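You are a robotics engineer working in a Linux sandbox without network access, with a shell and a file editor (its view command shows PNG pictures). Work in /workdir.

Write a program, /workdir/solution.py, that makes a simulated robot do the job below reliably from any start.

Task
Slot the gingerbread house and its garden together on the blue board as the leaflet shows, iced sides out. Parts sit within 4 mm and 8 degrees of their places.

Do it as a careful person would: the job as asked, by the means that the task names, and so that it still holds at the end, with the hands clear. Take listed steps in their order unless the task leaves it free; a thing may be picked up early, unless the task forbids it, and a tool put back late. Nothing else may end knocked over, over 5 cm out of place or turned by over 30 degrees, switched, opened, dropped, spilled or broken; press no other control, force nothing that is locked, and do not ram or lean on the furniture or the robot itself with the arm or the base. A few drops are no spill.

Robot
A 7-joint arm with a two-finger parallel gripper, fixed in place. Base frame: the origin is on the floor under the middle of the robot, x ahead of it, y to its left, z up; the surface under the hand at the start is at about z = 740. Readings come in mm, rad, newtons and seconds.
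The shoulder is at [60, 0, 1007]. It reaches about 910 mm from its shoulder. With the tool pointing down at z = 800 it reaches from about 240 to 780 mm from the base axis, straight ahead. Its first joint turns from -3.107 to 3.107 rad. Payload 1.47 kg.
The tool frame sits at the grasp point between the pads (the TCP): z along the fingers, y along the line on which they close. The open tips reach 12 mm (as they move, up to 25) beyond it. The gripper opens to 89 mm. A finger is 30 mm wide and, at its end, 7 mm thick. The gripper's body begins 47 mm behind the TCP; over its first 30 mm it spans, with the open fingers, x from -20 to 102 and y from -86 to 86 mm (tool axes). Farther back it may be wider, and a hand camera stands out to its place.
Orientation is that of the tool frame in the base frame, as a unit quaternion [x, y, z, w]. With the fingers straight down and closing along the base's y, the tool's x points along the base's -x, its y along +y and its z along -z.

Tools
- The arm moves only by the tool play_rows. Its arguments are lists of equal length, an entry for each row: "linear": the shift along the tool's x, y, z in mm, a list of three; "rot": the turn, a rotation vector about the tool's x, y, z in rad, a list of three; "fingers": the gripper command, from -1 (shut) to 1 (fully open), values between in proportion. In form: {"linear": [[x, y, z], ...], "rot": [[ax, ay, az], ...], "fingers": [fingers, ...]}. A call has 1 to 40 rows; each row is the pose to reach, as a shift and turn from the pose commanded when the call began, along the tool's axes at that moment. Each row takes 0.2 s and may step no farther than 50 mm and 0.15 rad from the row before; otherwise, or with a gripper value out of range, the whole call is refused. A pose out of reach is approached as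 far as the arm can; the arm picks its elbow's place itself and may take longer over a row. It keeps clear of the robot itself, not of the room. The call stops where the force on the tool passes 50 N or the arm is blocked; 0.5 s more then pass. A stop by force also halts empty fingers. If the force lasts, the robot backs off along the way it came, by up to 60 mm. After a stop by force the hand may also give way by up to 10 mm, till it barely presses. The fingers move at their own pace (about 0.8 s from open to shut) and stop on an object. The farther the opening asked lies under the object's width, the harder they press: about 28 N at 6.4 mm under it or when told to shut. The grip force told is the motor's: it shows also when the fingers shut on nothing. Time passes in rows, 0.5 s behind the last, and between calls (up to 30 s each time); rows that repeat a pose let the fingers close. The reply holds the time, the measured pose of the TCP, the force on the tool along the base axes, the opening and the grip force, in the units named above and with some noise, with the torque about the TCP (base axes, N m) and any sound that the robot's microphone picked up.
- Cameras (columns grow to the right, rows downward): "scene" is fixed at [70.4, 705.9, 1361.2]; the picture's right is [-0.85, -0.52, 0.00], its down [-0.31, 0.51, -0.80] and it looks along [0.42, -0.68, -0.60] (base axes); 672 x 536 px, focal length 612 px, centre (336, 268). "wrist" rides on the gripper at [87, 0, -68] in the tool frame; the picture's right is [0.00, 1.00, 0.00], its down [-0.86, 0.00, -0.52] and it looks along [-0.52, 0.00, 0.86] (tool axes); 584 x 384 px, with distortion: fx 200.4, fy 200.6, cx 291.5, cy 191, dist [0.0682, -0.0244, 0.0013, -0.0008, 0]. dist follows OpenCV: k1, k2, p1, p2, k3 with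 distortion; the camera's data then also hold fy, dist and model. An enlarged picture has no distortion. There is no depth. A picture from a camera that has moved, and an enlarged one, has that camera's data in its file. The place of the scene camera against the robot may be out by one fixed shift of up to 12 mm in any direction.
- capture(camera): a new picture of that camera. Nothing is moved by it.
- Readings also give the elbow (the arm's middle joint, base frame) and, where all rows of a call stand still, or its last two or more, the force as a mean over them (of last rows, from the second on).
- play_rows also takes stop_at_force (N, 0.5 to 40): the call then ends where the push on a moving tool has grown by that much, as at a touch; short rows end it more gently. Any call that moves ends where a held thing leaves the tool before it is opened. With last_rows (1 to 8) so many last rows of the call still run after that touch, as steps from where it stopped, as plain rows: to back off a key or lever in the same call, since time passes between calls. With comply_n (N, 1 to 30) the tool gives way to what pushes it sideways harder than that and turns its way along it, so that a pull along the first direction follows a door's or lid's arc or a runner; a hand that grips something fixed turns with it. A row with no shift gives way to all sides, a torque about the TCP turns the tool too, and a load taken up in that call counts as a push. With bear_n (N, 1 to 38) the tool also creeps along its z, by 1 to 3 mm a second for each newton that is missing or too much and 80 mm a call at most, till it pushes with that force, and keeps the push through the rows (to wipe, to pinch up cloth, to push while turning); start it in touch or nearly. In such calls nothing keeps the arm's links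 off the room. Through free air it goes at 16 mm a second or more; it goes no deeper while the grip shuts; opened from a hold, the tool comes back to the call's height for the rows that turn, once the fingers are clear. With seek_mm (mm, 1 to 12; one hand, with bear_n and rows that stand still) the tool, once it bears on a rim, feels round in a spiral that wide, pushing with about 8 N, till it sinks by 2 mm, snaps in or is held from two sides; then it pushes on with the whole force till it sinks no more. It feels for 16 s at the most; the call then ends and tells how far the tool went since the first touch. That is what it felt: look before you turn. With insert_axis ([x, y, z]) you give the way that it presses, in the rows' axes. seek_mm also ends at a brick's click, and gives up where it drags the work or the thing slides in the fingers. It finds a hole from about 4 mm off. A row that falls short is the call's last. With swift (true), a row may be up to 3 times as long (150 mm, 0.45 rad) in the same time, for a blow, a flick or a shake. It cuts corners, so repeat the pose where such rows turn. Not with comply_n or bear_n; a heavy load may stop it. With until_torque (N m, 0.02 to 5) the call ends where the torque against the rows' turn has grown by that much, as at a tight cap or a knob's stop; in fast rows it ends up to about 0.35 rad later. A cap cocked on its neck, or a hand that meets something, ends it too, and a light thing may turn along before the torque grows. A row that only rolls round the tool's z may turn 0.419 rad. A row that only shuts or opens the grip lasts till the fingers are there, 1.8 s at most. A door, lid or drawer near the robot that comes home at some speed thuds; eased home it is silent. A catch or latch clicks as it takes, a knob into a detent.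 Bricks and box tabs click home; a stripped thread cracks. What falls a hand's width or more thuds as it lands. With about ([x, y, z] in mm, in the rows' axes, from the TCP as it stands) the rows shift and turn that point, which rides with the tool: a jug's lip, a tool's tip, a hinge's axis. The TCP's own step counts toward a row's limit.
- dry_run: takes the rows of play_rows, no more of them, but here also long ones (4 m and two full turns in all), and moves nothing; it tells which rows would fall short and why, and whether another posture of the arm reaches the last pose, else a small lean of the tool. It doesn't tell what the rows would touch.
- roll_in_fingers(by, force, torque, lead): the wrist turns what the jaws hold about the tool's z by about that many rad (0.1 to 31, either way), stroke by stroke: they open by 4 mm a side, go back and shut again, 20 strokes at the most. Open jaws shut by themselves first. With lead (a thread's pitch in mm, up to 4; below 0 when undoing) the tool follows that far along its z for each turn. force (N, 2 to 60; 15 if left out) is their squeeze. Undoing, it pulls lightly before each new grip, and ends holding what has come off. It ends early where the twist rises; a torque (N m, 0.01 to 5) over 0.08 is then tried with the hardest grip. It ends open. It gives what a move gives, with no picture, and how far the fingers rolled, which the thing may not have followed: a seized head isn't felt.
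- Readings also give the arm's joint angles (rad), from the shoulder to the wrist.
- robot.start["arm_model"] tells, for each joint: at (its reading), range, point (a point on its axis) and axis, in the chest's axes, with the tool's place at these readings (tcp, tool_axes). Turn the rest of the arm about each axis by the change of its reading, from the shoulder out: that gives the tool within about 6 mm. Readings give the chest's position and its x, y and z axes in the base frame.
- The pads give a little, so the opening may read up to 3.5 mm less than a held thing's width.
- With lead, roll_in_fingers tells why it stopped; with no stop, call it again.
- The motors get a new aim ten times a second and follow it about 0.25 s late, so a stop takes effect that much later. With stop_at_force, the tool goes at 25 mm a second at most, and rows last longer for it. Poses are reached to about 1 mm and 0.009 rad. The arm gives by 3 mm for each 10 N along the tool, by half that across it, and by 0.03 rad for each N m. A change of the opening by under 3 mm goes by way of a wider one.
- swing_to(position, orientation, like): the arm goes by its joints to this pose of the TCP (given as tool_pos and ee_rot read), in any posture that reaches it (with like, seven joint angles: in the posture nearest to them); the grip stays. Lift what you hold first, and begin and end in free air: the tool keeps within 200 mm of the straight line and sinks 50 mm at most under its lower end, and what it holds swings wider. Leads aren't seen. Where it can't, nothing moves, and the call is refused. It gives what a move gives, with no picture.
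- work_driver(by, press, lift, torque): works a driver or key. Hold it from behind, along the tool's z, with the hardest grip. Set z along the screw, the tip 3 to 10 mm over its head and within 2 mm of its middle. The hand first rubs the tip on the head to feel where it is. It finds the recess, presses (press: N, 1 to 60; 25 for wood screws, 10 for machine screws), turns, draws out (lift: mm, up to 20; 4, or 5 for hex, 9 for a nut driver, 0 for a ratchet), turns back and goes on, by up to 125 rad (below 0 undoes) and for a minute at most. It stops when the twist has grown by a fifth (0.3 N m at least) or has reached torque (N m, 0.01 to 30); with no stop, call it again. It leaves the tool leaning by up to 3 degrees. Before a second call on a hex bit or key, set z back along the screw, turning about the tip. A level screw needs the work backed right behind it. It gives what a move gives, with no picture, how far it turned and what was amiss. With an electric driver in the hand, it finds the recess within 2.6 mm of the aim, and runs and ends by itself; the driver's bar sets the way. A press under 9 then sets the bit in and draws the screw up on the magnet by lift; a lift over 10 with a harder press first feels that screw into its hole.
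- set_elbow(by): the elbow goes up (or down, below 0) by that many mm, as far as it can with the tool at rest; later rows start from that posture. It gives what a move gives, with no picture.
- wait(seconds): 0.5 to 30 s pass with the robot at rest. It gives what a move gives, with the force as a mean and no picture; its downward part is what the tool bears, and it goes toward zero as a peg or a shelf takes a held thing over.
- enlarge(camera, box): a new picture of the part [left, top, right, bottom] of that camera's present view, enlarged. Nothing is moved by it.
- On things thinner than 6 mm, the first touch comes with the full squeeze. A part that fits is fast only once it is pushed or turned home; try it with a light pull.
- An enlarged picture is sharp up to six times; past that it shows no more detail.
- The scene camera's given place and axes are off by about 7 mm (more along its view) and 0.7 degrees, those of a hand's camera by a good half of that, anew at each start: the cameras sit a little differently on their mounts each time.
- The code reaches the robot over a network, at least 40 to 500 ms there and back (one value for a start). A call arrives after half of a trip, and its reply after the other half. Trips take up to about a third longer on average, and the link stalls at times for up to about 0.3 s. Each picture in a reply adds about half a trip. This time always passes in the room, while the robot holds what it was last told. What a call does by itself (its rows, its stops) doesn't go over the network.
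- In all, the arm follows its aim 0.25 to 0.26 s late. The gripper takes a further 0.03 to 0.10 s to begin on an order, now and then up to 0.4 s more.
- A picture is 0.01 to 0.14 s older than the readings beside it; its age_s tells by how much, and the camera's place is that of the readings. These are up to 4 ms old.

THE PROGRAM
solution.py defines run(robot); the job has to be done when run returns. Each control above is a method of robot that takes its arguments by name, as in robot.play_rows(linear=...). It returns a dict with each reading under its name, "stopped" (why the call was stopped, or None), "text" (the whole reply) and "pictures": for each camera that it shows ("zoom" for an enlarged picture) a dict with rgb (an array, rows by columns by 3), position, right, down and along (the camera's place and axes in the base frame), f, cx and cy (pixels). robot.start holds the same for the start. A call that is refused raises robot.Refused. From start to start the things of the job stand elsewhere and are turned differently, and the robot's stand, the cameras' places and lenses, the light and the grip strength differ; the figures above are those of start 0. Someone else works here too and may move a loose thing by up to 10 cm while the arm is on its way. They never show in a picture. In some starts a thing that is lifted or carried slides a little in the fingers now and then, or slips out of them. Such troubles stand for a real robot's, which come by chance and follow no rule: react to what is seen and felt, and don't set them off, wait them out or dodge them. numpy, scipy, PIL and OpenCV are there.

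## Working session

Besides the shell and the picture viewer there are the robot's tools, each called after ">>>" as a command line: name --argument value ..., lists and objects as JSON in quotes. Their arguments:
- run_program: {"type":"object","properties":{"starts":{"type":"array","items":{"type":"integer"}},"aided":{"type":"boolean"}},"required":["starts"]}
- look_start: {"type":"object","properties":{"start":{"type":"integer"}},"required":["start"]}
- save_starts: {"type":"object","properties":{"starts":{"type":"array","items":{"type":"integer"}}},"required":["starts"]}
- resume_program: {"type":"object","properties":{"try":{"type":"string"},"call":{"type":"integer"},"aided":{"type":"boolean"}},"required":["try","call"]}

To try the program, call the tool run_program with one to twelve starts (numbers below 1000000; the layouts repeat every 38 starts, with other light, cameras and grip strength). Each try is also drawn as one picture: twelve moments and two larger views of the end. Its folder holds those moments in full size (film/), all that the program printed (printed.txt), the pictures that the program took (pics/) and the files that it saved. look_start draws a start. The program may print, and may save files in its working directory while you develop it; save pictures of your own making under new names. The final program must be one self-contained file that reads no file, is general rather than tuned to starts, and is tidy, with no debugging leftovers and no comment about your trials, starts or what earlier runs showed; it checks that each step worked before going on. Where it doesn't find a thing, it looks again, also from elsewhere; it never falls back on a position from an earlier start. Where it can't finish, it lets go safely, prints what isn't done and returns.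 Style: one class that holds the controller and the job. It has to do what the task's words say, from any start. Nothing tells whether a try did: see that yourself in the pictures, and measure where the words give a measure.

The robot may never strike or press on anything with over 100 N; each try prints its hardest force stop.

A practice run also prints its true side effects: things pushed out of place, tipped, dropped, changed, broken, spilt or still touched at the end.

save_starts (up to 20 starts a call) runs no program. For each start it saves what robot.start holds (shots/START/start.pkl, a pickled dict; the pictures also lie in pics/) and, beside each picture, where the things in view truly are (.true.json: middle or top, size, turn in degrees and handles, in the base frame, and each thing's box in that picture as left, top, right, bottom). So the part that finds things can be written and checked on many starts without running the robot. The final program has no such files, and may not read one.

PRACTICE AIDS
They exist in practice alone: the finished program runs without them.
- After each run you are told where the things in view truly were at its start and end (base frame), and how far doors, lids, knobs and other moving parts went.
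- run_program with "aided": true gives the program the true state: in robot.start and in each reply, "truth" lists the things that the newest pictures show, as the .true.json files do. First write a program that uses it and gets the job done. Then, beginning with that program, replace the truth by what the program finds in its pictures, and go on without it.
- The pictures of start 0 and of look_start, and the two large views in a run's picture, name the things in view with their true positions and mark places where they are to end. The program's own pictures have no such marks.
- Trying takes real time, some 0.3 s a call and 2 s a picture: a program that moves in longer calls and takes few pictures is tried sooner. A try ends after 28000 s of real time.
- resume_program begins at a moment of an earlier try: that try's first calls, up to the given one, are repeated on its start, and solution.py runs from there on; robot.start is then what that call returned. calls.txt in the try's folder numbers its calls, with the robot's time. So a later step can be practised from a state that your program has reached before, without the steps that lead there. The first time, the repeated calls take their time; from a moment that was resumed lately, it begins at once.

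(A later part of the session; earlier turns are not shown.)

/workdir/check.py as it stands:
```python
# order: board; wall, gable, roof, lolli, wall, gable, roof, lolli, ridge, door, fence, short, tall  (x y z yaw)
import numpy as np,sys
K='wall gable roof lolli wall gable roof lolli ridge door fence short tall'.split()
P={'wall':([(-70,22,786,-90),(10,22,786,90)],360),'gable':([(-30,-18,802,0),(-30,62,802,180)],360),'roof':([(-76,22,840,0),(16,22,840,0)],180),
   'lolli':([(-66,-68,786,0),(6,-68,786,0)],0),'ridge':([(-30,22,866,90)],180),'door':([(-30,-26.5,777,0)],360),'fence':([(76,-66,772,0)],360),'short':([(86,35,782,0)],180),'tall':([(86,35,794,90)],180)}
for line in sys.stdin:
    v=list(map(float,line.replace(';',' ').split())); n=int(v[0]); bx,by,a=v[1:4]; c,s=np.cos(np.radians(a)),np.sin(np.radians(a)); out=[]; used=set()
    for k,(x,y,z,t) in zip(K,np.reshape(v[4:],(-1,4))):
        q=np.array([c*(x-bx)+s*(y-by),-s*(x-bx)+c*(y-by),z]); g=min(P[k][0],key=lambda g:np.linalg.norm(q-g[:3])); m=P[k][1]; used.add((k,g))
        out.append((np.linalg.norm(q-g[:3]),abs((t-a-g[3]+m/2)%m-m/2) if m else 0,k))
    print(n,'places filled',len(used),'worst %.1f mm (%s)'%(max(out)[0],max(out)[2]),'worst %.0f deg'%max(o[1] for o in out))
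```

>>> run_program --starts '[119,120,121,122,123,124,125,126,127,128]'

```text
start 119: the program ran to its end; ended at 975 s after 453 calls; force stops 0; side effects: none; picture: runs/046_start119/film.png
truly, at the start (base frame, mm): house board middle [477.0, -43.0, 754.0], turned 13.0 degrees; gingerbread side wall middle [442.0, 197.0, 784.0], turned -88.0 degrees; gingerbread gable middle [559.0, 200.0, 800.0], turned -88.0 degrees; gingerbread roof panel middle [647.0, 377.0, 753.0], turned -105.0 degrees; striped lollipop middle [643.0, -246.0, 748.0], turned -16.0 degrees; gingerbread side wall middle [499.0, 198.0, 784.0], turned -88.0 degrees; gingerbread gable middle [620.0, 202.0, 800.0], turned -88.0 degrees; gingerbread roof panel middle [521.0, -465.0, 753.0], turned 93.0 degrees; striped lollipop middle [633.0, -404.0, 748.0], turned 137.0 degrees; chimney ridge middle [477.0, -307.0, 784.0], turned -95.0 degrees; biscuit door middle [425.0, -249.0, 775.0], turned -95.0 degrees; gingerbread fence middle [418.0, -331.0, 770.0], turned -95.0 degrees; short tree half middle [541.0, -272.0, 780.0], turned -95.0 degrees; tall tree half middle [533.0, -352.0, 792.0], turned -95.0 degrees; biscuit rack middle [532.0, 199.0, 751.0], turned -88.0 degrees
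truly, at the end (base frame, mm): house board middle [477.0, -43.0, 754.0], turned 13.0 degrees; gingerbread side wall middle [404.0, -37.0, 786.0], turned -77.0 degrees; gingerbread gable middle [451.0, -66.0, 802.0], turned 13.0 degrees; gingerbread roof panel middle [397.0, -37.0, 840.0], turned 14.0 degrees; striped lollipop middle [428.0, -124.0, 786.0], turned 148.0 degrees; gingerbread side wall middle [482.0, -18.0, 786.0], turned 103.0 degrees; gingerbread gable middle [433.0, 12.0, 802.0], turned -167.0 degrees; gingerbread roof panel middle [487.0, -15.0, 840.0], turned -166.0 degrees; striped lollipop middle [498.0, -106.0, 786.0], turned 177.0 degrees; chimney ridge middle [442.0, -27.0, 866.0], turned 103.0 degrees; biscuit door middle [454.0, -76.0, 777.0], turned 13.0 degrees; gingerbread fence middle [566.0, -90.0, 772.0], turned 14.0 degrees; short tree half middle [553.0, 10.0, 782.0], turned -167.0 degrees; tall tree half middle [552.0, 10.0, 794.0], turned 103.0 degrees; biscuit rack middle [510.0, -310.0, 753.0], turned -95.0 degrees; biscuit rack middle [531.0, 199.0, 751.0], turned -88.0 degrees
The house and its garden stand.

start 120: the program ran to its end; ended at 740 s after 418 calls; force stops 0; side effects: none; picture: runs/046_start120/film.png
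truly, at the start (base frame, mm): house board middle [414.0, -79.0, 754.0], turned 15.0 degrees; gingerbread side wall middle [404.0, 166.0, 784.0], turned -87.0 degrees; gingerbread gable middle [521.0, 172.0, 800.0], turned -87.0 degrees; gingerbread roof panel middle [589.0, 338.0, 753.0], turned -101.0 degrees; striped lollipop middle [706.0, -381.0, 748.0], turned -145.0 degrees; gingerbread side wall middle [461.0, 169.0, 784.0], turned -87.0 degrees; gingerbread gable middle [582.0, 175.0, 800.0], turned -87.0 degrees; gingerbread roof panel middle [320.0, -396.0, 753.0], turned -72.0 degrees; striped lollipop middle [498.0, -405.0, 748.0], turned -95.0 degrees; chimney ridge middle [519.0, -295.0, 784.0], turned -90.0 degrees; biscuit door middle [462.0, -242.0, 775.0], turned -90.0 degrees; gingerbread fence middle [462.0, -325.0, 770.0], turned -90.0 degrees; short tree half middle [579.0, -255.0, 780.0], turned -90.0 degrees; tall tree half middle [579.0, -335.0, 792.0], turned -90.0 degrees; biscuit rack middle [494.0, 170.0, 751.0], turned -87.0 degrees
truly, at the end (base frame, mm): house board middle [414.0, -79.0, 754.0], turned 15.0 degrees; gingerbread side wall middle [341.0, -76.0, 786.0], turned -75.0 degrees; gingerbread gable middle [389.0, -104.0, 802.0], turned 15.0 degrees; gingerbread roof panel middle [423.0, -52.0, 840.0], turned 15.0 degrees; striped lollipop middle [437.0, -143.0, 786.0], turned -89.0 degrees; gingerbread side wall middle [418.0, -55.0, 786.0], turned 105.0 degrees; gingerbread gable middle [368.0, -27.0, 802.0], turned -165.0 degrees; gingerbread roof panel middle [334.0, -77.0, 840.0], turned -165.0 degrees; striped lollipop middle [368.0, -162.0, 786.0], turned -121.0 degrees; chimney ridge middle [379.0, -66.0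, 866.0], turned 105.0 degrees; biscuit door middle [392.0, -112.0, 777.0], turned 14.0 degrees; gingerbread fence middle [504.0, -124.0, 772.0], turned 15.0 degrees; short tree half middle [488.0, -24.0, 782.0], turned -165.0 degrees; tall tree half middle [488.0, -24.0, 794.0], turned 105.0 degrees; biscuit rack middle [552.0, -295.0, 753.0], turned -90.0 degrees; biscuit rack middle [494.0, 170.0, 751.0], turned -87.0 degrees
The house and its garden stand.

start 121: the program ran to its end; ended at 777 s after 412 calls; force stops 0; side effects: none; picture: runs/046_start121/film.png
truly, at the start (base frame, mm): house board middle [513.0, -26.0, 754.0], turned -4.0 degrees; gingerbread side wall middle [472.0, 209.0, 784.0], turned -103.0 degrees; gingerbread gable middle [587.0, 184.0, 800.0], turned -103.0 degrees; gingerbread roof panel middle [460.0, 450.0, 753.0], turned 6.0 degrees; striped lollipop middle [388.0, -246.0, 748.0], turned -171.0 degrees; gingerbread side wall middle [528.0, 197.0, 784.0], turned -103.0 degrees; gingerbread gable middle [646.0, 171.0, 800.0], turned -103.0 degrees; gingerbread roof panel middle [520.0, -440.0, 753.0], turned 83.0 degrees; striped lollipop middle [686.0, -244.0, 748.0], turned -96.0 degrees; chimney ridge middle [508.0, -248.0, 784.0], turned -87.0 degrees; biscuit door middle [448.0, -198.0, 775.0], turned -87.0 degrees; gingerbread fence middle [452.0, -281.0, 770.0], turned -87.0 degrees; short tree half middle [566.0, -205.0, 780.0], turned -87.0 degrees; tall tree half middle [570.0, -285.0, 792.0], turned -87.0 degrees; biscuit rack middle [541.0, -246.0, 753.0], turned -87.0 degrees
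truly, at the end (base frame, mm): house board middle [513.0, -26.0, 754.0], turned -4.0 degrees; gingerbread side wall middle [445.0, 1.0, 786.0], turned -94.0 degrees; gingerbread gable middle [482.0, -41.0, 802.0], turned -4.0 degrees; gingerbread roof panel middle [439.0, 2.0, 840.0], turned -4.0 degrees; striped lollipop middle [442.0, -88.0, 786.0], turned -154.0 degrees; gingerbread side wall middle [525.0, -4.0, 786.0], turned 86.0 degrees; gingerbread gable middle [488.0, 38.0, 802.0], turned 176.0 degrees; gingerbread roof panel middle [531.0, -5.0, 840.0], turned 176.0 degrees; striped lollipop middle [514.0, -94.0, 786.0], turned -103.0 degrees; chimney ridge middle [485.0, -1.0, 866.0], turned 86.0 degrees; biscuit door middle [481.0, -50.0, 777.0], turned -6.0 degrees; gingerbread fence middle [584.0, -97.0, 772.0], turned -4.0 degrees; short tree half middle [601.0, 2.0, 782.0], turned 176.0 degrees; tall tree half middle [601.0, 1.0, 794.0], turned 86.0 degrees; biscuit rack middle [541.0, -246.0, 753.0], turned -87.0 degrees; biscuit rack middle [560.0, 190.0, 751.0], turned -103.0 degrees
The house and its garden stand.

start 122: the program ran to its end; ended at 959 s after 523 calls; force stops 0; side effects: none; picture: runs/046_start122/film.png
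truly, at the start (base frame, mm): house board middle [460.0, 22.0, 754.0], turned -14.0 degrees; gingerbread side wall middle [546.0, 249.0, 784.0], turned -89.0 degrees; gingerbread gable middle [663.0, 251.0, 800.0], turned -89.0 degrees; gingerbread roof panel middle [621.0, 446.0, 753.0], turned -114.0 degrees; striped lollipop middle [701.0, 121.0, 748.0], turned -111.0 degrees; gingerbread side wall middle [603.0, 250.0, 784.0], turned -89.0 degrees; gingerbread gable middle [724.0, 252.0, 800.0], turned -89.0 degrees; gingerbread roof panel middle [602.0, -442.0, 753.0], turned 110.0 degrees; striped lollipop middle [643.0, -186.0, 752.0], turned 123.0 degrees; chimney ridge middle [636.0, -270.0, 784.0], turned -87.0 degrees; biscuit door middle [576.0, -220.0, 775.0], turned -87.0 degrees; gingerbread fence middle [581.0, -303.0, 770.0], turned -87.0 degrees; short tree half middle [694.0, -227.0, 780.0], turned -87.0 degrees; tall tree half middle [698.0, -306.0, 792.0], turned -87.0 degrees; biscuit rack middle [669.0, -268.0, 753.0], turned -87.0 degrees
truly, at the end (base frame, mm): house board middle [460.0, 22.0, 754.0], turned -14.0 degrees; gingerbread side wall middle [397.0, 62.0, 786.0], turned -104.0 degrees; gingerbread gable middle [425.0, 13.0, 802.0], turned -14.0 degrees; gingerbread roof panel middle [391.0, 64.0, 840.0], turned -14.0 degrees; striped lollipop middle [449.0, -45.0, 786.0], turned -134.0 degrees; gingerbread side wall middle [475.0, 42.0, 786.0], turned 76.0 degrees; gingerbread gable middle [445.0, 91.0, 802.0], turned 166.0 degrees; gingerbread roof panel middle [480.0, 41.0, 840.0], turned 166.0 degrees; striped lollipop middle [379.0, -27.0, 786.0], turned -26.0 degrees; chimney ridge middle [436.0, 52.0, 866.0], turned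 76.0 degrees; biscuit door middle [424.0, 5.0, 777.0], turned -14.0 degrees; gingerbread fence middle [517.0, -60.0, 772.0], turned -14.0 degrees; short tree half middle [551.0, 36.0, 782.0], turned 166.0 degrees; tall tree half middle [551.0, 37.0, 794.0], turned -105.0 degrees
Part 3: the gable slipped out of the fingers
Part 11: the lollipop slipped out of the fingers
The house and its garden stand.

start 123: the program ran to its end; ended at 818 s after 423 calls; force stops 0; side effects: none; picture: runs/046_start123/film.png
truly, at the start (base frame, mm): house board middle [376.0, -54.0, 754.0], turned 4.0 degrees; gingerbread side wall middle [427.0, 167.0, 784.0], turned -92.0 degrees; gingerbread gable middle [544.0, 162.0, 800.0], turned -92.0 degrees; gingerbread roof panel middle [436.0, 433.0, 753.0], turned 124.0 degrees; striped lollipop middle [548.0, -80.0, 748.0], turned -51.0 degrees; gingerbread side wall middle [484.0, 165.0, 784.0], turned -92.0 degrees; gingerbread gable middle [605.0, 160.0, 800.0], turned -92.0 degrees; gingerbread roof panel middle [455.0, -542.0, 753.0], turned -91.0 degrees; striped lollipop middle [717.0, -326.0, 748.0], turned 139.0 degrees; chimney ridge middle [527.0, -319.0, 784.0], turned -100.0 degrees; biscuit door middle [479.0, -257.0, 775.0], turned -100.0 degrees; gingerbread fence middle [465.0, -339.0, 770.0], turned -100.0 degrees; short tree half middle [593.0, -290.0, 780.0], turned -100.0 degrees; tall tree half middle [579.0, -369.0, 792.0], turned -100.0 degrees; biscuit rack middle [517.0, 163.0, 751.0], turned -92.0 degrees
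truly, at the end (base frame, mm): house board middle [376.0, -54.0, 754.0], turned 4.0 degrees; gingerbread side wall middle [305.0, -36.0, 786.0], turned -86.0 degrees; gingerbread gable middle [349.0, -74.0, 802.0], turned 4.0 degrees; gingerbread roof panel middle [392.0, -31.0, 840.0], turned 4.0 degrees; striped lollipop middle [315.0, -126.0, 786.0], turned -148.0 degrees; gingerbread side wall middle [385.0, -31.0, 786.0], turned 94.0 degrees; gingerbread gable middle [343.0, 6.0, 802.0], turned -176.0 degrees; gingerbread roof panel middle [300.0, -36.0, 840.0], turned -176.0 degrees; striped lollipop middle [388.0, -121.0, 786.0], turned 66.0 degrees; chimney ridge middle [346.0, -34.0, 866.0], turned 94.0 degrees; biscuit door middle [348.0, -82.0, 777.0], turned 4.0 degrees; gingerbread fence middle [457.0, -114.0, 772.0], turned 4.0 degrees; short tree half middle [460.0, -13.0, 782.0], turned -176.0 degrees; tall tree half middle [460.0, -13.0, 794.0], turned 94.0 degrees; biscuit rack middle [559.0, -325.0, 753.0], turned -100.0 degrees; biscuit rack middle [518.0, 163.0, 751.0], turned -92.0 degrees
The house and its garden stand.

start 124: the program ran to its end; ended at 802 s after 435 calls; force stops 0; side effects: none; picture: runs/046_start124/film.png
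truly, at the start (base frame, mm): house board middle [510.0, -60.0, 754.0], turned -23.0 degrees; gingerbread side wall middle [613.0, 212.0, 784.0], turned -92.0 degrees; gingerbread gable middle [730.0, 207.0, 800.0], turned -92.0 degrees; gingerbread roof panel middle [528.0, 416.0, 753.0], turned -58.0 degrees; striped lollipop middle [701.0, -92.0, 748.0], turned 175.0 degrees; gingerbread side wall middle [670.0, 210.0, 784.0], turned -92.0 degrees; gingerbread gable middle [791.0, 204.0, 800.0], turned -92.0 degrees; gingerbread roof panel middle [620.0, -551.0, 753.0], turned -140.0 degrees; striped lollipop middle [733.0, -263.0, 752.0], turned -155.0 degrees; chimney ridge middle [598.0, -312.0, 784.0], turned -103.0 degrees; biscuit door middle [555.0, -247.0, 775.0], turned -103.0 degrees; gingerbread fence middle [536.0, -328.0, 770.0], turned -103.0 degrees; short tree half middle [666.0, -287.0, 780.0], turned -103.0 degrees; tall tree half middle [647.0, -364.0, 792.0], turned -103.0 degrees; biscuit rack middle [703.0, 208.0, 751.0], turned -92.0 degrees; biscuit rack middle [630.0, -319.0, 753.0], turned -103.0 degrees
truly, at the end (base frame, mm): house board middle [510.0, -60.0, 754.0], turned -23.0 degrees; gingerbread side wall middle [455.0, -11.0, 786.0], turned -113.0 degrees; gingerbread gable middle [475.0, -64.0, 802.0], turned -23.0 degrees; gingerbread roof panel middle [533.0, -45.0, 840.0], turned 156.0 degrees; striped lollipop middle [423.0, -96.0, 786.0], turned -174.0 degrees; gingerbread side wall middle [528.0, -43.0, 786.0], turned 67.0 degrees; gingerbread gable middle [507.0, 10.0, 802.0], turned 157.0 degrees; gingerbread roof panel middle [449.0, -9.0, 840.0], turned 156.0 degrees; striped lollipop middle [487.0, -124.0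, 786.0], turned -145.0 degrees; chimney ridge middle [491.0, -27.0, 866.0], turned 66.0 degrees; biscuit door middle [472.0, -73.0, 777.0], turned -23.0 degrees; gingerbread fence middle [555.0, -150.0, 772.0], turned -23.0 degrees; short tree half middle [603.0, -61.0, 782.0], turned 157.0 degrees; tall tree half middle [603.0, -61.0, 794.0], turned 66.0 degrees; biscuit rack middle [630.0, -319.0, 753.0], turned -103.0 degrees
Part 10: the tall tree slipped out of the fingers
The house and its garden stand.

start 125: the program ran to its end; ended at 923 s after 465 calls; force stops 0; side effects: none; picture: runs/046_start125/film.png
truly, at the start (base frame, mm): house board middle [441.0, -4.0, 754.0], turned -21.0 degrees; gingerbread side wall middle [504.0, 224.0, 784.0], turned -85.0 degrees; gingerbread gable middle [620.0, 235.0, 800.0], turned -85.0 degrees; gingerbread roof panel middle [527.0, 420.0, 753.0], turned -91.0 degrees; striped lollipop middle [653.0, -106.0, 748.0], turned -60.0 degrees; gingerbread side wall middle [561.0, 230.0, 784.0], turned -85.0 degrees; gingerbread gable middle [681.0, 240.0, 800.0], turned -85.0 degrees; gingerbread roof panel middle [530.0, -381.0, 753.0], turned -90.0 degrees; striped lollipop middle [575.0, -467.0, 748.0], turned -112.0 degrees; chimney ridge middle [562.0, -235.0, 784.0], turned -94.0 degrees; biscuit door middle [509.0, -178.0, 775.0], turned -94.0 degrees; gingerbread fence middle [503.0, -261.0, 770.0], turned -94.0 degrees; short tree half middle [624.0, -199.0, 780.0], turned -94.0 degrees; tall tree half middle [619.0, -279.0, 792.0], turned -94.0 degrees; biscuit rack middle [594.0, 233.0, 751.0], turned -85.0 degrees
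truly, at the end (base frame, mm): house board middle [441.0, -4.0, 754.0], turned -21.0 degrees; gingerbread side wall middle [384.0, 42.0, 786.0], turned -111.0 degrees; gingerbread gable middle [407.0, -9.0, 802.0], turned -21.0 degrees; gingerbread roof panel middle [378.0, 44.0, 840.0], turned -21.0 degrees; striped lollipop middle [424.0, -69.0, 786.0], turned -128.0 degrees; gingerbread side wall middle [458.0, 14.0, 786.0], turned 69.0 degrees; gingerbread gable middle [436.0, 66.0, 802.0], turned 159.0 degrees; gingerbread roof panel middle [465.0, 13.0, 840.0], turned 159.0 degrees; striped lollipop middle [355.0, -44.0, 786.0], turned -170.0 degrees; chimney ridge middle [422.0, 28.0, 866.0], turned 69.0 degrees; biscuit door middle [402.0, -18.0, 777.0], turned -21.0 degrees; gingerbread fence middle [487.0, -93.0, 772.0], turned -21.0 degrees; short tree half middle [533.0, -2.0, 782.0], turned 159.0 degrees; tall tree half middle [534.0, -3.0, 794.0], turned 68.0 degrees; biscuit rack middle [596.0, -237.0, 753.0], turned -94.0 degrees
Part 8: the roof isn't where it was
The house and its garden stand.

start 126: the program ran to its end; ended at 935 s after 506 calls; force stops 0; side effects: none; picture: runs/046_start126/film.png
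truly, at the start (base frame, mm): house board middle [542.0, -14.0, 754.0], turned -95.0 degrees; gingerbread side wall middle [527.0, 231.0, 784.0], turned -92.0 degrees; gingerbread gable middle [644.0, 227.0, 800.0], turned -92.0 degrees; gingerbread roof panel middle [586.0, 406.0, 753.0], turned 175.0 degrees; striped lollipop middle [738.0, -52.0, 748.0], turned 150.0 degrees; gingerbread side wall middle [584.0, 229.0, 784.0], turned -92.0 degrees; gingerbread gable middle [705.0, 224.0, 800.0], turned -92.0 degrees; gingerbread roof panel middle [485.0, -441.0, 753.0], turned -8.0 degrees; striped lollipop middle [717.0, -347.0, 753.0], turned 38.0 degrees; chimney ridge middle [582.0, -273.0, 784.0], turned -90.0 degrees; biscuit door middle [525.0, -220.0, 775.0], turned -90.0 degrees; gingerbread fence middle [526.0, -303.0, 770.0], turned -90.0 degrees; short tree half middle [642.0, -233.0, 780.0], turned -90.0 degrees; tall tree half middle [643.0, -313.0, 792.0], turned -90.0 degrees; biscuit rack middle [615.0, -273.0, 753.0], turned -90.0 degrees; biscuit rack middle [617.0, 228.0, 751.0], turned -92.0 degrees
truly, at the end (base frame, mm): house board middle [542.0, -14.0, 754.0], turned -95.0 degrees; gingerbread side wall middle [569.0, 53.0, 786.0], turned 175.0 degrees; gingerbread gable middle [527.0, 16.0, 802.0], turned -95.0 degrees; gingerbread roof panel middle [569.0, 58.0, 840.0], turned -95.0 degrees; striped lollipop middle [480.0, 57.0, 786.0], turned 72.0 degrees; gingerbread side wall middle [563.0, -27.0, 786.0], turned -5.0 degrees; gingerbread gable middle [607.0, 9.0, 802.0], turned 85.0 degrees; gingerbread roof panel middle [563.0, -34.0, 840.0], turned -95.0 degrees; striped lollipop middle [474.0, -15.0, 786.0], turned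 170.0 degrees; chimney ridge middle [567.0, 13.0, 866.0], turned 175.0 degrees; biscuit door middle [519.0, 18.0, 777.0], turned -95.0 degrees; gingerbread fence middle [469.0, -85.0, 772.0], turned -95.0 degrees; short tree half middle [569.0, -103.0, 782.0], turned 85.0 degrees; tall tree half middle [569.0, -103.0, 794.0], turned 174.0 degrees; biscuit rack middle [617.0, 228.0, 751.0], turned -92.0 degrees; biscuit rack middle [614.0, -273.0, 753.0], turned -90.0 degrees
The house and its garden stand.

start 127: the program ran to its end; ended at 769 s after 424 calls; force stops 0; side effects: none; picture: runs/046_start127/film.png
truly, at the start (base frame, mm): house board middle [525.0, -89.0, 754.0], turned -98.0 degrees; gingerbread side wall middle [462.0, 145.0, 784.0], turned -90.0 degrees; gingerbread gable middle [579.0, 145.0, 800.0], turned -90.0 degrees; gingerbread roof panel middle [465.0, 343.0, 753.0], turned 147.0 degrees; striped lollipop middle [729.0, -413.0, 748.0], turned 65.0 degrees; gingerbread side wall middle [519.0, 145.0, 784.0], turned -90.0 degrees; gingerbread gable middle [640.0, 145.0, 800.0], turned -90.0 degrees; gingerbread roof panel middle [617.0, -519.0, 753.0], turned -176.0 degrees; striped lollipop middle [391.0, -280.0, 748.0], turned -84.0 degrees; chimney ridge middle [526.0, -366.0, 784.0], turned -90.0 degrees; biscuit door middle [469.0, -312.0, 775.0], turned -90.0 degrees; gingerbread fence middle [468.0, -395.0, 770.0], turned -90.0 degrees; short tree half middle [586.0, -326.0, 780.0], turned -90.0 degrees; tall tree half middle [585.0, -406.0, 792.0], turned -90.0 degrees; biscuit rack middle [559.0, -366.0, 753.0], turned -90.0 degrees
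truly, at the end (base frame, mm): house board middle [525.0, -89.0, 754.0], turned -98.0 degrees; gingerbread side wall middle [557.0, -22.0, 786.0], turned 172.0 degrees; gingerbread gable middle [511.0, -55.0, 802.0], turned -98.0 degrees; gingerbread roof panel middle [544.0, -106.0, 840.0], turned -98.0 degrees; striped lollipop middle [455.0, -86.0, 786.0], turned 143.0 degrees; gingerbread side wall middle [546.0, -101.0, 786.0], turned -8.0 degrees; gingerbread gable middle [592.0, -66.0, 802.0], turned 82.0 degrees; gingerbread roof panel middle [558.0, -15.0, 840.0], turned -98.0 degrees; striped lollipop middle [465.0, -15.0, 786.0], turned 111.0 degrees; chimney ridge middle [552.0, -61.0, 866.0], turned 173.0 degrees; biscuit door middle [504.0, -56.0, 777.0], turned -98.0 degrees; gingerbread fence middle [450.0, -155.0, 772.0], turned -98.0 degrees; short tree half middle [548.0, -178.0, 782.0], turned 82.0 degrees; tall tree half middle [548.0, -178.0, 794.0], turned 173.0 degrees; biscuit rack middle [552.0, 145.0, 751.0], turned -90.0 degrees; leaflet middle [841.0, -131.0, 873.0], turned -92.0 degrees
The house and its garden stand.

start 128: the program ran to its end; ended at 775 s after 407 calls; force stops 0; side effects: none; picture: runs/046_start128/film.png
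truly, at the start (base frame, mm): house board middle [622.0, 58.0, 754.0], turned 2.0 degrees; gingerbread side wall middle [602.0, 284.0, 784.0], turned -73.0 degrees; gingerbread gable middle [713.0, 319.0, 800.0], turned -73.0 degrees; gingerbread roof panel middle [502.0, 340.0, 753.0], turned 4.0 degrees; striped lollipop middle [393.0, -190.0, 748.0], turned 88.0 degrees; gingerbread side wall middle [656.0, 301.0, 784.0], turned -73.0 degrees; gingerbread gable middle [772.0, 337.0, 800.0], turned -73.0 degrees; gingerbread roof panel middle [529.0, -361.0, 753.0], turned 130.0 degrees; striped lollipop middle [370.0, -67.0, 748.0], turned -38.0 degrees; chimney ridge middle [509.0, -139.0, 784.0], turned -92.0 degrees; biscuit door middle [454.0, -84.0, 775.0], turned -92.0 degrees; gingerbread fence middle [451.0, -167.0, 770.0], turned -92.0 degrees; short tree half middle [571.0, -101.0, 780.0], turned -92.0 degrees; tall tree half middle [568.0, -181.0, 792.0], turned -92.0 degrees; biscuit rack middle [542.0, -140.0, 753.0], turned -92.0 degrees
truly, at the end (base frame, mm): house board middle [622.0, 58.0, 754.0], turned 2.0 degrees; gingerbread side wall middle [551.0, 78.0, 786.0], turned -88.0 degrees; gingerbread gable middle [593.0, 40.0, 802.0], turned 2.0 degrees; gingerbread roof panel middle [638.0, 84.0, 840.0], turned 2.0 degrees; striped lollipop middle [559.0, -13.0, 786.0], turned -131.0 degrees; gingerbread side wall middle [631.0, 81.0, 786.0], turned 92.0 degrees; gingerbread gable middle [590.0, 120.0, 802.0], turned -178.0 degrees; gingerbread roof panel middle [546.0, 78.0, 840.0], turned -178.0 degrees; striped lollipop middle [630.0, -9.0, 786.0], turned -94.0 degrees; chimney ridge middle [592.0, 81.0, 866.0], turned 92.0 degrees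; biscuit door middle [593.0, 30.0, 777.0], turned 2.0 degrees; gingerbread fence middle [700.0, -5.0, 772.0], turned 2.0 degrees; short tree half middle [706.0, 96.0, 782.0], turned -178.0 degrees; tall tree half middle [706.0, 96.0, 794.0], turned 92.0 degrees; biscuit rack middle [543.0, -140.0, 753.0], turned -92.0 degrees; leaflet middle [947.0, 117.0, 873.0], turned -91.0 degrees
The house and its garden stand.
```

```bash
cd /workdir && python check.py <<'E'
119 477 -43 13; 404 -37 786 -77; 451 -66 802 13; 397 -37 840 14; 428 -124 786 0; 482 -18 786 103; 433 12 802 -167; 487 -15 840 -166; 498 -106 786 0; 442 -27 866 103; 454 -76 777 13; 566 -90 772 14; 553 10 782 -167; 552 10 794 103
120 414 -79 15; 341 -76 786 -75; 389 -104 802 15; 423 -52 840 15; 437 -143 786 0; 418 -55 786 105; 368 -27 802 -165; 334 -77 840 -165; 368 -162 786 0; 379 -66 866 105; 392 -112 777 14; 504 -124 772 15; 488 -24 782 -165; 488 -24 794 105
121 513 -26 -4; 445 1 786 -94; 482 -41 802 -4; 439 2 840 -4; 442 -88 786 0; 525 -4 786 86; 488 38 802 176; 531 -5 840 176; 514 -94 786 0; 485 -1 866 86; 481 -50 777 -6; 584 -97 772 -4; 601 2 782 176; 601 1 794 86
122 460 22 -14; 397 62 786 -104; 425 13 802 -14; 391 64 840 -14; 449 -45 786 0; 475 42 786 76; 445 91 802 166; 480 41 840 166; 379 -27 786 0; 436 52 866 76; 424 5 777 -14; 517 -60 772 -14; 551 36 782 166; 551 37 794 -105
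123 376 -54 4; 305 -36 786 -86; 349 -74 802 4; 392 -31 840 4; 315 -126 786 0; 385 -31 786 94; 343 6 802 -176; 300 -36 840 -176; 388 -121 786 0; 346 -34 866 94; 348 -82 777 4; 457 -114 772 4; 460 -13 782 -176; 460 -13 794 94
124 510 -60 -23; 455 -11 786 -113; 475 -64 802 -23; 533 -45 840 156; 423 -96 786 0; 528 -43 786 67; 507 10 802 157; 449 -9 840 156; 487 -124 786 0; 491 -27 866 66; 472 -73 777 -23; 555 -150 772 -23; 603 -61 782 157; 603 -61 794 66
125 441 -4 -21; 384 42 786 -111; 407 -9 802 -21; 378 44 840 -21; 424 -69 786 0; 458 14 786 69; 436 66 802 159; 465 13 840 159; 355 -44 786 0; 422 28 866 69; 402 -18 777 -21; 487 -93 772 -21; 533 -2 782 159; 534 -3 794 68
126 542 -14 -95; 569 53 786 175; 527 16 802 -95; 569 58 840 -95; 480 57 786 0; 563 -27 786 -5; 607 9 802 85; 563 -34 840 -95; 474 -15 786 0; 567 13 866 175; 519 18 777 -95; 469 -85 772 -95; 569 -103 782 85; 569 -103 794 174
127 525 -89 -98; 557 -22 786 172; 511 -55 802 -98; 544 -106 840 -98; 455 -86 786 0; 546 -101 786 -8; 592 -66 802 82; 558 -15 840 -98; 465 -15 786 0; 552 -61 866 173; 504 -56 777 -98; 450 -155 772 -98; 548 -178 782 82; 548 -178 794 173
128 622 58 2; 551 78 786 -88; 593 40 802 2; 638 84 840 2; 559 -13 786 0; 631 81 786 92; 590 120 802 -178; 546 78 840 -178; 630 -9 786 0; 592 81 866 92; 593 30 777 2; 700 -5 772 2; 706 96 782 -178; 706 96 794 92
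E
```

```text
119 places filled 13 worst 3.0 mm (roof) worst 1 deg
120 places filled 13 worst 1.8 mm (roof) worst 1 deg
121 places filled 13 worst 1.9 mm (tall) worst 2 deg
122 places filled 13 worst 2.3 mm (roof) worst 1 deg
123 places filled 13 worst 1.9 mm (roof) worst 0 deg
124 places filled 13 worst 2.2 mm (lolli) worst 1 deg
125 places filled 13 worst 2.5 mm (roof) worst 1 deg
126 places filled 13 worst 2.4 mm (roof) worst 1 deg
127 places filled 13 worst 2.4 mm (gable) worst 1 deg
128 places filled 13 worst 3.5 mm (roof) worst 0 deg
```

>>> run_program --starts '[129,130,131,132,133,134,135,136,137]'

```text
start 129: the program ran to its end; ended at 720 s after 406 calls; force stops 0; side effects: none; picture: runs/047_start129/film.png
truly, at the start (base frame, mm): house board middle [500.0, -58.0, 754.0], turned -98.0 degrees; gingerbread side wall middle [491.0, 215.0, 784.0], turned -86.0 degrees; gingerbread gable middle [608.0, 224.0, 800.0], turned -86.0 degrees; gingerbread roof panel middle [507.0, 430.0, 753.0], turned -136.0 degrees; striped lollipop middle [698.0, -314.0, 748.0], turned -24.0 degrees; gingerbread side wall middle [548.0, 219.0, 784.0], turned -86.0 degrees; gingerbread gable middle [669.0, 228.0, 800.0], turned -86.0 degrees; gingerbread roof panel middle [582.0, -558.0, 753.0], turned -81.0 degrees; striped lollipop middle [408.0, -417.0, 748.0], turned -36.0 degrees; chimney ridge middle [509.0, -338.0, 784.0], turned -88.0 degrees; biscuit door middle [450.0, -287.0, 775.0], turned -88.0 degrees; gingerbread fence middle [453.0, -370.0, 770.0], turned -88.0 degrees; short tree half middle [567.0, -295.0, 780.0], turned -88.0 degrees; tall tree half middle [571.0, -375.0, 792.0], turned -88.0 degrees; biscuit rack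 middle [581.0, 222.0, 751.0], turned -86.0 degrees
truly, at the end (base frame, mm): house board middle [500.0, -58.0, 754.0], turned -98.0 degrees; gingerbread side wall middle [532.0, 9.0, 786.0], turned 172.0 degrees; gingerbread gable middle [487.0, -25.0, 802.0], turned -98.0 degrees; gingerbread roof panel middle [531.0, 16.0, 840.0], turned 82.0 degrees; striped lollipop middle [432.0, -54.0, 786.0], turned 144.0 degrees; gingerbread side wall middle [521.0, -70.0, 786.0], turned -8.0 degrees; gingerbread gable middle [566.0, -36.0, 802.0], turned 82.0 degrees; gingerbread roof panel middle [520.0, -76.0, 840.0], turned -98.0 degrees; striped lollipop middle [442.0, 18.0, 786.0], turned 23.0 degrees; chimney ridge middle [526.0, -30.0, 866.0], turned 172.0 degrees; biscuit door middle [478.0, -24.0, 777.0], turned -97.0 degrees; gingerbread fence middle [424.0, -124.0, 772.0], turned -99.0 degrees; short tree half middle [522.0, -148.0, 782.0], turned 82.0 degrees; tall tree half middle [523.0, -147.0, 794.0], turned 173.0 degrees; biscuit rack middle [581.0, 222.0, 751.0], turned -86.0 degrees
The house and its garden stand.

start 130: the program ran to its end; ended at 865 s after 462 calls; force stops 0; side effects: none; picture: runs/047_start130/film.png
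truly, at the start (base frame, mm): house board middle [588.0, 4.0, 754.0], turned -87.0 degrees; gingerbread side wall middle [460.0, 284.0, 784.0], turned -104.0 degrees; gingerbread gable middle [574.0, 256.0, 800.0], turned -104.0 degrees; gingerbread roof panel middle [665.0, 418.0, 753.0], turned 89.0 degrees; striped lollipop middle [769.0, -248.0, 748.0], turned 16.0 degrees; gingerbread side wall middle [515.0, 271.0, 784.0], turned -104.0 degrees; gingerbread gable middle [633.0, 242.0, 800.0], turned -104.0 degrees; gingerbread roof panel middle [528.0, -452.0, 753.0], turned 8.0 degrees; striped lollipop middle [779.0, -43.0, 748.0], turned 29.0 degrees; chimney ridge middle [599.0, -260.0, 784.0], turned -102.0 degrees; biscuit door middle [554.0, -196.0, 775.0], turned -102.0 degrees; gingerbread fence middle [536.0, -277.0, 770.0], turned -102.0 degrees; short tree half middle [666.0, -234.0, 780.0], turned -102.0 degrees; tall tree half middle [649.0, -312.0, 792.0], turned -102.0 degrees; biscuit rack middle [547.0, 263.0, 751.0], turned -104.0 degrees
truly, at the end (base frame, mm): house board middle [588.0, 4.0, 754.0], turned -87.0 degrees; gingerbread side wall middle [607.0, 75.0, 786.0], turned -177.0 degrees; gingerbread gable middle [570.0, 32.0, 802.0], turned -86.0 degrees; gingerbread roof panel middle [605.0, 81.0, 840.0], turned 94.0 degrees; striped lollipop middle [521.0, -6.0, 786.0], turned 108.0 degrees; gingerbread side wall middle [611.0, -5.0, 786.0], turned 3.0 degrees; gingerbread gable middle [649.0, 38.0, 802.0], turned 94.0 degrees; gingerbread roof panel middle [612.0, -11.0, 840.0], turned 94.0 degrees; striped lollipop middle [517.0, 66.0, 786.0], turned 34.0 degrees; chimney ridge middle [609.0, 35.0, 866.0], turned -176.0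 degrees; biscuit door middle [560.0, 31.0, 777.0], turned -86.0 degrees; gingerbread fence middle [527.0, -76.0, 772.0], turned -87.0 degrees; short tree half middle [627.0, -80.0, 782.0], turned 93.0 degrees; tall tree half middle [628.0, -80.0, 794.0], turned 3.0 degrees; biscuit rack middle [547.0, 263.0, 751.0], turned -104.0 degrees; biscuit rack middle [631.0, -267.0, 753.0], turned -102.0 degrees
The house and its garden stand.

start 131: the program ran to its end; ended at 702 s after 418 calls; force stops 0; side effects: none; picture: runs/047_start131/film.png
truly, at the start (base frame, mm): house board middle [409.0, -14.0, 754.0], turned -19.0 degrees; gingerbread side wall middle [407.0, 209.0, 784.0], turned -86.0 degrees; gingerbread gable middle [524.0, 217.0, 800.0], turned -86.0 degrees; gingerbread roof panel middle [526.0, 401.0, 753.0], turned -20.0 degrees; striped lollipop middle [693.0, 112.0, 748.0], turned -26.0 degrees; gingerbread side wall middle [464.0, 213.0, 784.0], turned -86.0 degrees; gingerbread gable middle [584.0, 221.0, 800.0], turned -86.0 degrees; gingerbread roof panel middle [561.0, -449.0, 753.0], turned 102.0 degrees; striped lollipop middle [668.0, -119.0, 748.0], turned -97.0 degrees; chimney ridge middle [468.0, -279.0, 784.0], turned -95.0 degrees; biscuit door middle [416.0, -222.0, 775.0], turned -95.0 degrees; gingerbread fence middle [409.0, -304.0, 770.0], turned -95.0 degrees; short tree half middle [531.0, -244.0, 780.0], turned -95.0 degrees; tall tree half middle [525.0, -324.0, 792.0], turned -95.0 degrees; biscuit rack middle [501.0, -282.0, 753.0], turned -95.0 degrees
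truly, at the end (base frame, mm): house board middle [409.0, -14.0, 754.0], turned -19.0 degrees; gingerbread side wall middle [350.0, 30.0, 786.0], turned -109.0 degrees; gingerbread gable middle [374.0, -21.0, 802.0], turned -19.0 degrees; gingerbread roof panel middle [344.0, 33.0, 840.0], turned 161.0 degrees; striped lollipop middle [325.0, -59.0, 786.0], turned 175.0 degrees; gingerbread side wall middle [425.0, 4.0, 786.0], turned 71.0 degrees; gingerbread gable middle [400.0, 55.0, 802.0], turned 161.0 degrees; gingerbread roof panel middle [430.0, 2.0, 840.0], turned -19.0 degrees; striped lollipop middle [393.0, -81.0, 786.0], turned 145.0 degrees; chimney ridge middle [387.0, 17.0, 866.0], turned 71.0 degrees; biscuit door middle [372.0, -29.0, 777.0], turned -19.0 degrees; gingerbread fence middle [460.0, -102.0, 772.0], turned -19.0 degrees; short tree half middle [502.0, -9.0, 782.0], turned 161.0 degrees; tall tree half middle [502.0, -9.0, 794.0], turned 70.0 degrees; biscuit rack middle [501.0, -282.0, 753.0], turned -95.0 degrees; biscuit rack middle [497.0, 215.0, 751.0], turned -86.0 degrees
The house and its garden stand.

start 132: the program ran to its end; ended at 841 s after 428 calls; force stops 0; side effects: none; picture: runs/047_start132/film.png
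truly, at the start (base frame, mm): house board middle [512.0, 8.0, 754.0], turned -5.0 degrees; gingerbread side wall middle [555.0, 305.0, 784.0], turned -99.0 degrees; gingerbread gable middle [671.0, 287.0, 800.0], turned -99.0 degrees; gingerbread roof panel middle [570.0, 464.0, 753.0], turned 59.0 degrees; striped lollipop middle [646.0, -236.0, 758.0], turned 173.0 degrees; gingerbread side wall middle [611.0, 296.0, 784.0], turned -99.0 degrees; gingerbread gable middle [731.0, 278.0, 800.0], turned -99.0 degrees; gingerbread roof panel middle [525.0, -377.0, 753.0], turned 119.0 degrees; striped lollipop middle [676.0, -309.0, 748.0], turned -116.0 degrees; chimney ridge middle [551.0, -193.0, 784.0], turned -89.0 degrees; biscuit door middle [492.0, -141.0, 775.0], turned -89.0 degrees; gingerbread fence middle [495.0, -224.0, 770.0], turned -89.0 degrees; short tree half middle [610.0, -151.0, 780.0], turned -89.0 degrees; tall tree half middle [612.0, -231.0, 792.0], turned -89.0 degrees; biscuit rack middle [584.0, -192.0, 753.0], turned -89.0 degrees
truly, at the end (base frame, mm): house board middle [512.0, 8.0, 754.0], turned -5.0 degrees; gingerbread side wall middle [444.0, 36.0, 786.0], turned -95.0 degrees; gingerbread gable middle [480.0, -7.0, 802.0], turned -5.0 degrees; gingerbread roof panel middle [437.0, 37.0, 840.0], turned 175.0 degrees; striped lollipop middle [439.0, -56.0, 786.0], turned 146.0 degrees; gingerbread side wall middle [524.0, 30.0, 786.0], turned 85.0 degrees; gingerbread gable middle [487.0, 73.0, 802.0], turned 175.0 degrees; gingerbread roof panel middle [529.0, 29.0, 840.0], turned -5.0 degrees; striped lollipop middle [513.0, -61.0, 786.0], turned -171.0 degrees; chimney ridge middle [484.0, 33.0, 866.0], turned 86.0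 degrees; biscuit door middle [480.0, -15.0, 777.0], turned -5.0 degrees; gingerbread fence middle [582.0, -63.0, 772.0], turned -4.0 degrees; short tree half middle [600.0, 36.0, 782.0], turned 176.0 degrees; tall tree half middle [600.0, 36.0, 794.0], turned 85.0 degrees; biscuit rack middle [584.0, -192.0, 753.0], turned -89.0 degrees
The house and its garden stand.

start 133: the program ran to its end; ended at 708 s after 400 calls; force stops 0; side effects: none; picture: runs/047_start133/film.png
truly, at the start (base frame, mm): house board middle [507.0, -27.0, 754.0], turned -165.0 degrees; gingerbread side wall middle [526.0, 192.0, 784.0], turned -87.0 degrees; gingerbread gable middle [643.0, 198.0, 800.0], turned -87.0 degrees; gingerbread roof panel middle [726.0, 368.0, 753.0], turned -19.0 degrees; striped lollipop middle [408.0, -309.0, 752.0], turned -60.0 degrees; gingerbread side wall middle [583.0, 195.0, 784.0], turned -87.0 degrees; gingerbread gable middle [704.0, 201.0, 800.0], turned -87.0 degrees; gingerbread roof panel middle [610.0, -478.0, 753.0], turned 108.0 degrees; striped lollipop middle [423.0, -382.0, 748.0], turned -93.0 degrees; chimney ridge middle [497.0, -282.0, 784.0], turned -78.0 degrees; biscuit door middle [431.0, -242.0, 775.0], turned -78.0 degrees; gingerbread fence middle [448.0, -323.0, 770.0], turned -78.0 degrees; short tree half middle [548.0, -230.0, 780.0], turned -78.0 degrees; tall tree half middle [564.0, -308.0, 792.0], turned -78.0 degrees; biscuit rack middle [616.0, 197.0, 751.0], turned -87.0 degrees
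truly, at the end (base frame, mm): house board middle [507.0, -27.0, 754.0], turned -165.0 degrees; gingerbread side wall middle [580.0, -30.0, 786.0], turned 105.0 degrees; gingerbread gable middle [532.0, -2.0, 802.0], turned -165.0 degrees; gingerbread roof panel middle [586.0, -28.0, 840.0], turned 15.0 degrees; striped lollipop middle [551.0, 56.0, 786.0], turned 46.0 degrees; gingerbread side wall middle [503.0, -51.0, 786.0], turned -75.0 degrees; gingerbread gable middle [552.0, -80.0, 802.0], turned 15.0 degrees; gingerbread roof panel middle [497.0, -52.0, 840.0], turned 15.0 degrees; striped lollipop middle [483.0, 36.0, 786.0], turned 74.0 degrees; chimney ridge middle [542.0, -41.0, 866.0], turned -75.0 degrees; biscuit door middle [529.0, 5.0, 777.0], turned -166.0 degrees; gingerbread fence middle [416.0, 16.0, 772.0], turned -165.0 degrees; short tree half middle [433.0, -83.0, 782.0], turned 15.0 degrees; tall tree half middle [434.0, -83.0, 794.0], turned -75.0 degrees; biscuit rack middle [616.0, 196.0, 751.0], turned -87.0 degrees; leaflet middle [807.0, -164.0, 873.0], turned -92.0 degrees
The house and its garden stand.

start 134: the program ran to its end; ended at 905 s after 457 calls; force stops 0; side effects: none; picture: runs/047_start134/film.png
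truly, at the start (base frame, mm): house board middle [424.0, -2.0, 754.0], turned 29.0 degrees; gingerbread side wall middle [408.0, 239.0, 784.0], turned -91.0 degrees; gingerbread gable middle [525.0, 237.0, 800.0], turned -91.0 degrees; gingerbread roof panel middle [477.0, 399.0, 753.0], turned -170.0 degrees; striped lollipop middle [716.0, -332.0, 748.0], turned -60.0 degrees; gingerbread side wall middle [465.0, 238.0, 784.0], turned -91.0 degrees; gingerbread gable middle [586.0, 236.0, 800.0], turned -91.0 degrees; gingerbread roof panel middle [515.0, -478.0, 753.0], turned -46.0 degrees; striped lollipop middle [649.0, -92.0, 748.0], turned 137.0 degrees; chimney ridge middle [530.0, -251.0, 784.0], turned -99.0 degrees; biscuit door middle [481.0, -190.0, 775.0], turned -99.0 degrees; gingerbread fence middle [469.0, -272.0, 770.0], turned -99.0 degrees; short tree half middle [595.0, -220.0, 780.0], turned -99.0 degrees; tall tree half middle [583.0, -299.0, 792.0], turned -99.0 degrees; biscuit rack middle [498.0, 238.0, 751.0], turned -91.0 degrees; biscuit rack middle [562.0, -256.0, 753.0], turned -99.0 degrees
truly, at the end (base frame, mm): house board middle [424.0, -2.0, 754.0], turned 29.0 degrees; gingerbread side wall middle [351.0, -16.0, 786.0], turned -61.0 degrees; gingerbread gable middle [406.0, -31.0, 802.0], turned 29.0 degrees; gingerbread roof panel middle [346.0, -18.0, 840.0], turned 29.0 degrees; striped lollipop middle [400.0, -95.0, 786.0], turned -52.0 degrees; gingerbread side wall middle [422.0, 23.0, 786.0], turned 119.0 degrees; gingerbread gable middle [367.0, 39.0, 802.0], turned -151.0 degrees; gingerbread roof panel middle [427.0, 27.0, 840.0], turned 29.0 degrees; striped lollipop middle [461.0, -59.0, 786.0], turned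 -107.0 degrees; chimney ridge middle [386.0, 4.0, 866.0], turned 118.0 degrees; biscuit door middle [410.0, -40.0, 777.0], turned 28.0 degrees; gingerbread fence middle [522.0, -23.0, 772.0], turned 28.0 degrees; short tree half middle [482.0, 70.0, 782.0], turned -152.0 degrees; tall tree half middle [482.0, 69.0, 794.0], turned 119.0 degrees; biscuit rack middle [562.0, -256.0, 753.0], turned -99.0 degrees; biscuit rack middle [497.0, 238.0, 751.0], turned -91.0 degrees
Part 7: the roof slipped out of the fingers
The house and its garden stand.

start 135: the program ran to its end; ended at 3009 s after 1596 calls; force stops 0; side effects: none; picture: runs/047_start135/film.png
truly, at the start (base frame, mm): house board middle [527.0, 58.0, 754.0], turned -164.0 degrees; gingerbread side wall middle [430.0, 359.0, 784.0], turned -109.0 degrees; gingerbread gable middle [541.0, 320.0, 800.0], turned -109.0 degrees; gingerbread roof panel middle [661.0, 535.0, 753.0], turned -113.0 degrees; striped lollipop middle [721.0, -276.0, 748.0], turned -166.0 degrees; gingerbread side wall middle [484.0, 340.0, 784.0], turned -109.0 degrees; gingerbread gable middle [598.0, 300.0, 800.0], turned -109.0 degrees; gingerbread roof panel middle [527.0, -406.0, 753.0], turned 66.0 degrees; striped lollipop middle [391.0, -139.0, 748.0], turned 50.0 degrees; chimney ridge middle [532.0, -163.0, 784.0], turned -91.0 degrees; biscuit door middle [476.0, -109.0, 775.0], turned -91.0 degrees; gingerbread fence middle [475.0, -192.0, 770.0], turned -91.0 degrees; short tree half middle [593.0, -125.0, 780.0], turned -91.0 degrees; tall tree half middle [591.0, -205.0, 792.0], turned -91.0 degrees; biscuit rack middle [565.0, -164.0, 753.0], turned -91.0 degrees
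truly, at the end (base frame, mm): house board middle [527.0, 58.0, 754.0], turned -164.0 degrees; gingerbread side wall middle [600.0, 57.0, 786.0], turned 105.0 degrees; gingerbread gable middle [552.0, 85.0, 802.0], turned -164.0 degrees; gingerbread roof panel middle [518.0, 35.0, 840.0], turned 15.0 degrees; striped lollipop middle [503.0, 124.0, 786.0], turned 0.0 degrees; gingerbread side wall middle [523.0, 35.0, 786.0], turned -75.0 degrees; gingerbread gable middle [573.0, 7.0, 802.0], turned 16.0 degrees; gingerbread roof panel middle [607.0, 58.0, 840.0], turned -165.0 degrees; striped lollipop middle [571.0, 143.0, 786.0], turned 17.0 degrees; chimney ridge middle [562.0, 46.0, 866.0], turned -75.0 degrees; biscuit door middle [548.0, 92.0, 777.0], turned -165.0 degrees; gingerbread fence middle [435.0, 102.0, 772.0], turned -164.0 degrees; short tree half middle [454.0, 2.0, 782.0], turned -164.0 degrees; tall tree half middle [455.0, 2.0, 794.0], turned -75.0 degrees; biscuit rack middle [515.0, 329.0, 751.0], turned -109.0 degrees; leaflet middle [856.0, 39.0, 873.0], turned -85.0 degrees
Part 8: the fingers didn't shut on the roof
Part 8: the roof isn't where it was
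Part 8: no roof can be reached
Part 8: no roof can be reached
Part 8: no roof can be reached
Part 8: no roof can be reached
Part 8: no roof can be reached
Part 8: no roof can be reached
Part 8: no roof can be reached
The house and its garden stand.

start 136: the program ran to its end; ended at 898 s after 491 calls; force stops 0; side effects: none; picture: runs/047_start136/film.png
truly, at the start (base frame, mm): house board middle [466.0, 90.0, 754.0], turned -5.0 degrees; gingerbread side wall middle [462.0, 299.0, 784.0], turned -91.0 degrees; gingerbread gable middle [579.0, 296.0, 800.0], turned -91.0 degrees; gingerbread roof panel middle [593.0, 502.0, 753.0], turned -83.0 degrees; striped lollipop middle [640.0, -75.0, 754.0], turned 26.0 degrees; gingerbread side wall middle [519.0, 298.0, 784.0], turned -91.0 degrees; gingerbread gable middle [640.0, 295.0, 800.0], turned -91.0 degrees; gingerbread roof panel middle [313.0, -149.0, 753.0], turned 62.0 degrees; striped lollipop middle [618.0, -330.0, 748.0], turned 58.0 degrees; chimney ridge middle [536.0, -133.0, 784.0], turned -101.0 degrees; biscuit door middle [490.0, -70.0, 775.0], turned -101.0 degrees; gingerbread fence middle [474.0, -151.0, 770.0], turned -101.0 degrees; short tree half middle [602.0, -105.0, 780.0], turned -101.0 degrees; tall tree half middle [587.0, -183.0, 792.0], turned -101.0 degrees; biscuit rack middle [552.0, 297.0, 751.0], turned -91.0 degrees
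truly, at the end (base frame, mm): house board middle [466.0, 90.0, 754.0], turned -5.0 degrees; gingerbread side wall middle [398.0, 119.0, 786.0], turned -95.0 degrees; gingerbread gable middle [435.0, 75.0, 802.0], turned -5.0 degrees; gingerbread roof panel middle [392.0, 121.0, 840.0], turned -5.0 degrees; striped lollipop middle [466.0, 22.0, 786.0], turned -140.0 degrees; gingerbread side wall middle [478.0, 112.0, 786.0], turned 85.0 degrees; gingerbread gable middle [441.0, 155.0, 802.0], turned 175.0 degrees; gingerbread roof panel middle [484.0, 113.0, 840.0], turned -5.0 degrees; striped lollipop middle [394.0, 26.0, 786.0], turned -176.0 degrees; chimney ridge middle [438.0, 117.0, 866.0], turned 85.0 degrees; biscuit door middle [433.0, 66.0, 777.0], turned -5.0 degrees; gingerbread fence middle [537.0, 19.0, 772.0], turned -4.0 degrees; short tree half middle [555.0, 119.0, 782.0], turned 176.0 degrees; tall tree half middle [555.0, 118.0, 794.0], turned 85.0 degrees; biscuit rack middle [568.0, -139.0, 753.0], turned -101.0 degrees; biscuit rack middle [552.0, 297.0, 751.0], turned -91.0 degrees
Part 4: the gable slipped out of the fingers
Part 11: the lollipop slipped out of the fingers
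Part 11: the lollipop slipped out of the fingers
The house and its garden stand.

start 137: the program ran to its end; ended at 928 s after 474 calls; force stops 0; side effects: none; picture: runs/047_start137/film.png
truly, at the start (base frame, mm): house board middle [491.0, 8.0, 754.0], turned -83.0 degrees; gingerbread side wall middle [471.0, 248.0, 784.0], turned -91.0 degrees; gingerbread gable middle [588.0, 247.0, 800.0], turned -91.0 degrees; gingerbread roof panel middle [506.0, 414.0, 753.0], turned -14.0 degrees; striped lollipop middle [722.0, -303.0, 748.0], turned 23.0 degrees; gingerbread side wall middle [528.0, 248.0, 784.0], turned -91.0 degrees; gingerbread gable middle [649.0, 246.0, 800.0], turned -91.0 degrees; gingerbread roof panel middle [528.0, -442.0, 753.0], turned -176.0 degrees; striped lollipop middle [681.0, -157.0, 754.0], turned -34.0 degrees; chimney ridge middle [534.0, -234.0, 784.0], turned -95.0 degrees; biscuit door middle [481.0, -176.0, 775.0], turned -95.0 degrees; gingerbread fence middle [475.0, -259.0, 770.0], turned -95.0 degrees; short tree half middle [597.0, -198.0, 780.0], turned -95.0 degrees; tall tree half middle [591.0, -278.0, 792.0], turned -95.0 degrees; biscuit rack middle [561.0, 247.0, 751.0], turned -91.0 degrees
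truly, at the end (base frame, mm): house board middle [491.0, 8.0, 754.0], turned -83.0 degrees; gingerbread side wall middle [504.0, 80.0, 786.0], turned -173.0 degrees; gingerbread gable middle [469.0, 35.0, 802.0], turned -83.0 degrees; gingerbread roof panel middle [503.0, 86.0, 840.0], turned 97.0 degrees; striped lollipop middle [424.0, -4.0, 786.0], turned 156.0 degrees; gingerbread side wall middle [513.0, 1.0, 786.0], turned 7.0 degrees; gingerbread gable middle [549.0, 45.0, 802.0], turned 97.0 degrees; gingerbread roof panel middle [513.0, -6.0, 840.0], turned -83.0 degrees; striped lollipop middle [414.0, 68.0, 786.0], turned 37.0 degrees; chimney ridge middle [509.0, 41.0, 866.0], turned -174.0 degrees; biscuit door middle [461.0, 35.0, 777.0], turned -84.0 degrees; gingerbread fence middle [434.0, -75.0, 772.0], turned -84.0 degrees; short tree half middle [535.0, -73.0, 782.0], turned 97.0 degrees; tall tree half middle [534.0, -73.0, 794.0], turned 6.0 degrees; biscuit rack middle [561.0, 247.0, 751.0], turned -91.0 degrees; biscuit rack middle [567.0, -236.0, 753.0], turned -95.0 degrees
Part 1: the wall slipped out of the fingers
Part 1: a move fell short: stopped in row 3: the held thing left the tool; the commanded pose is now the measured one
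Part 2: the wall slipped out of the fingers
The house and its garden stand.
```

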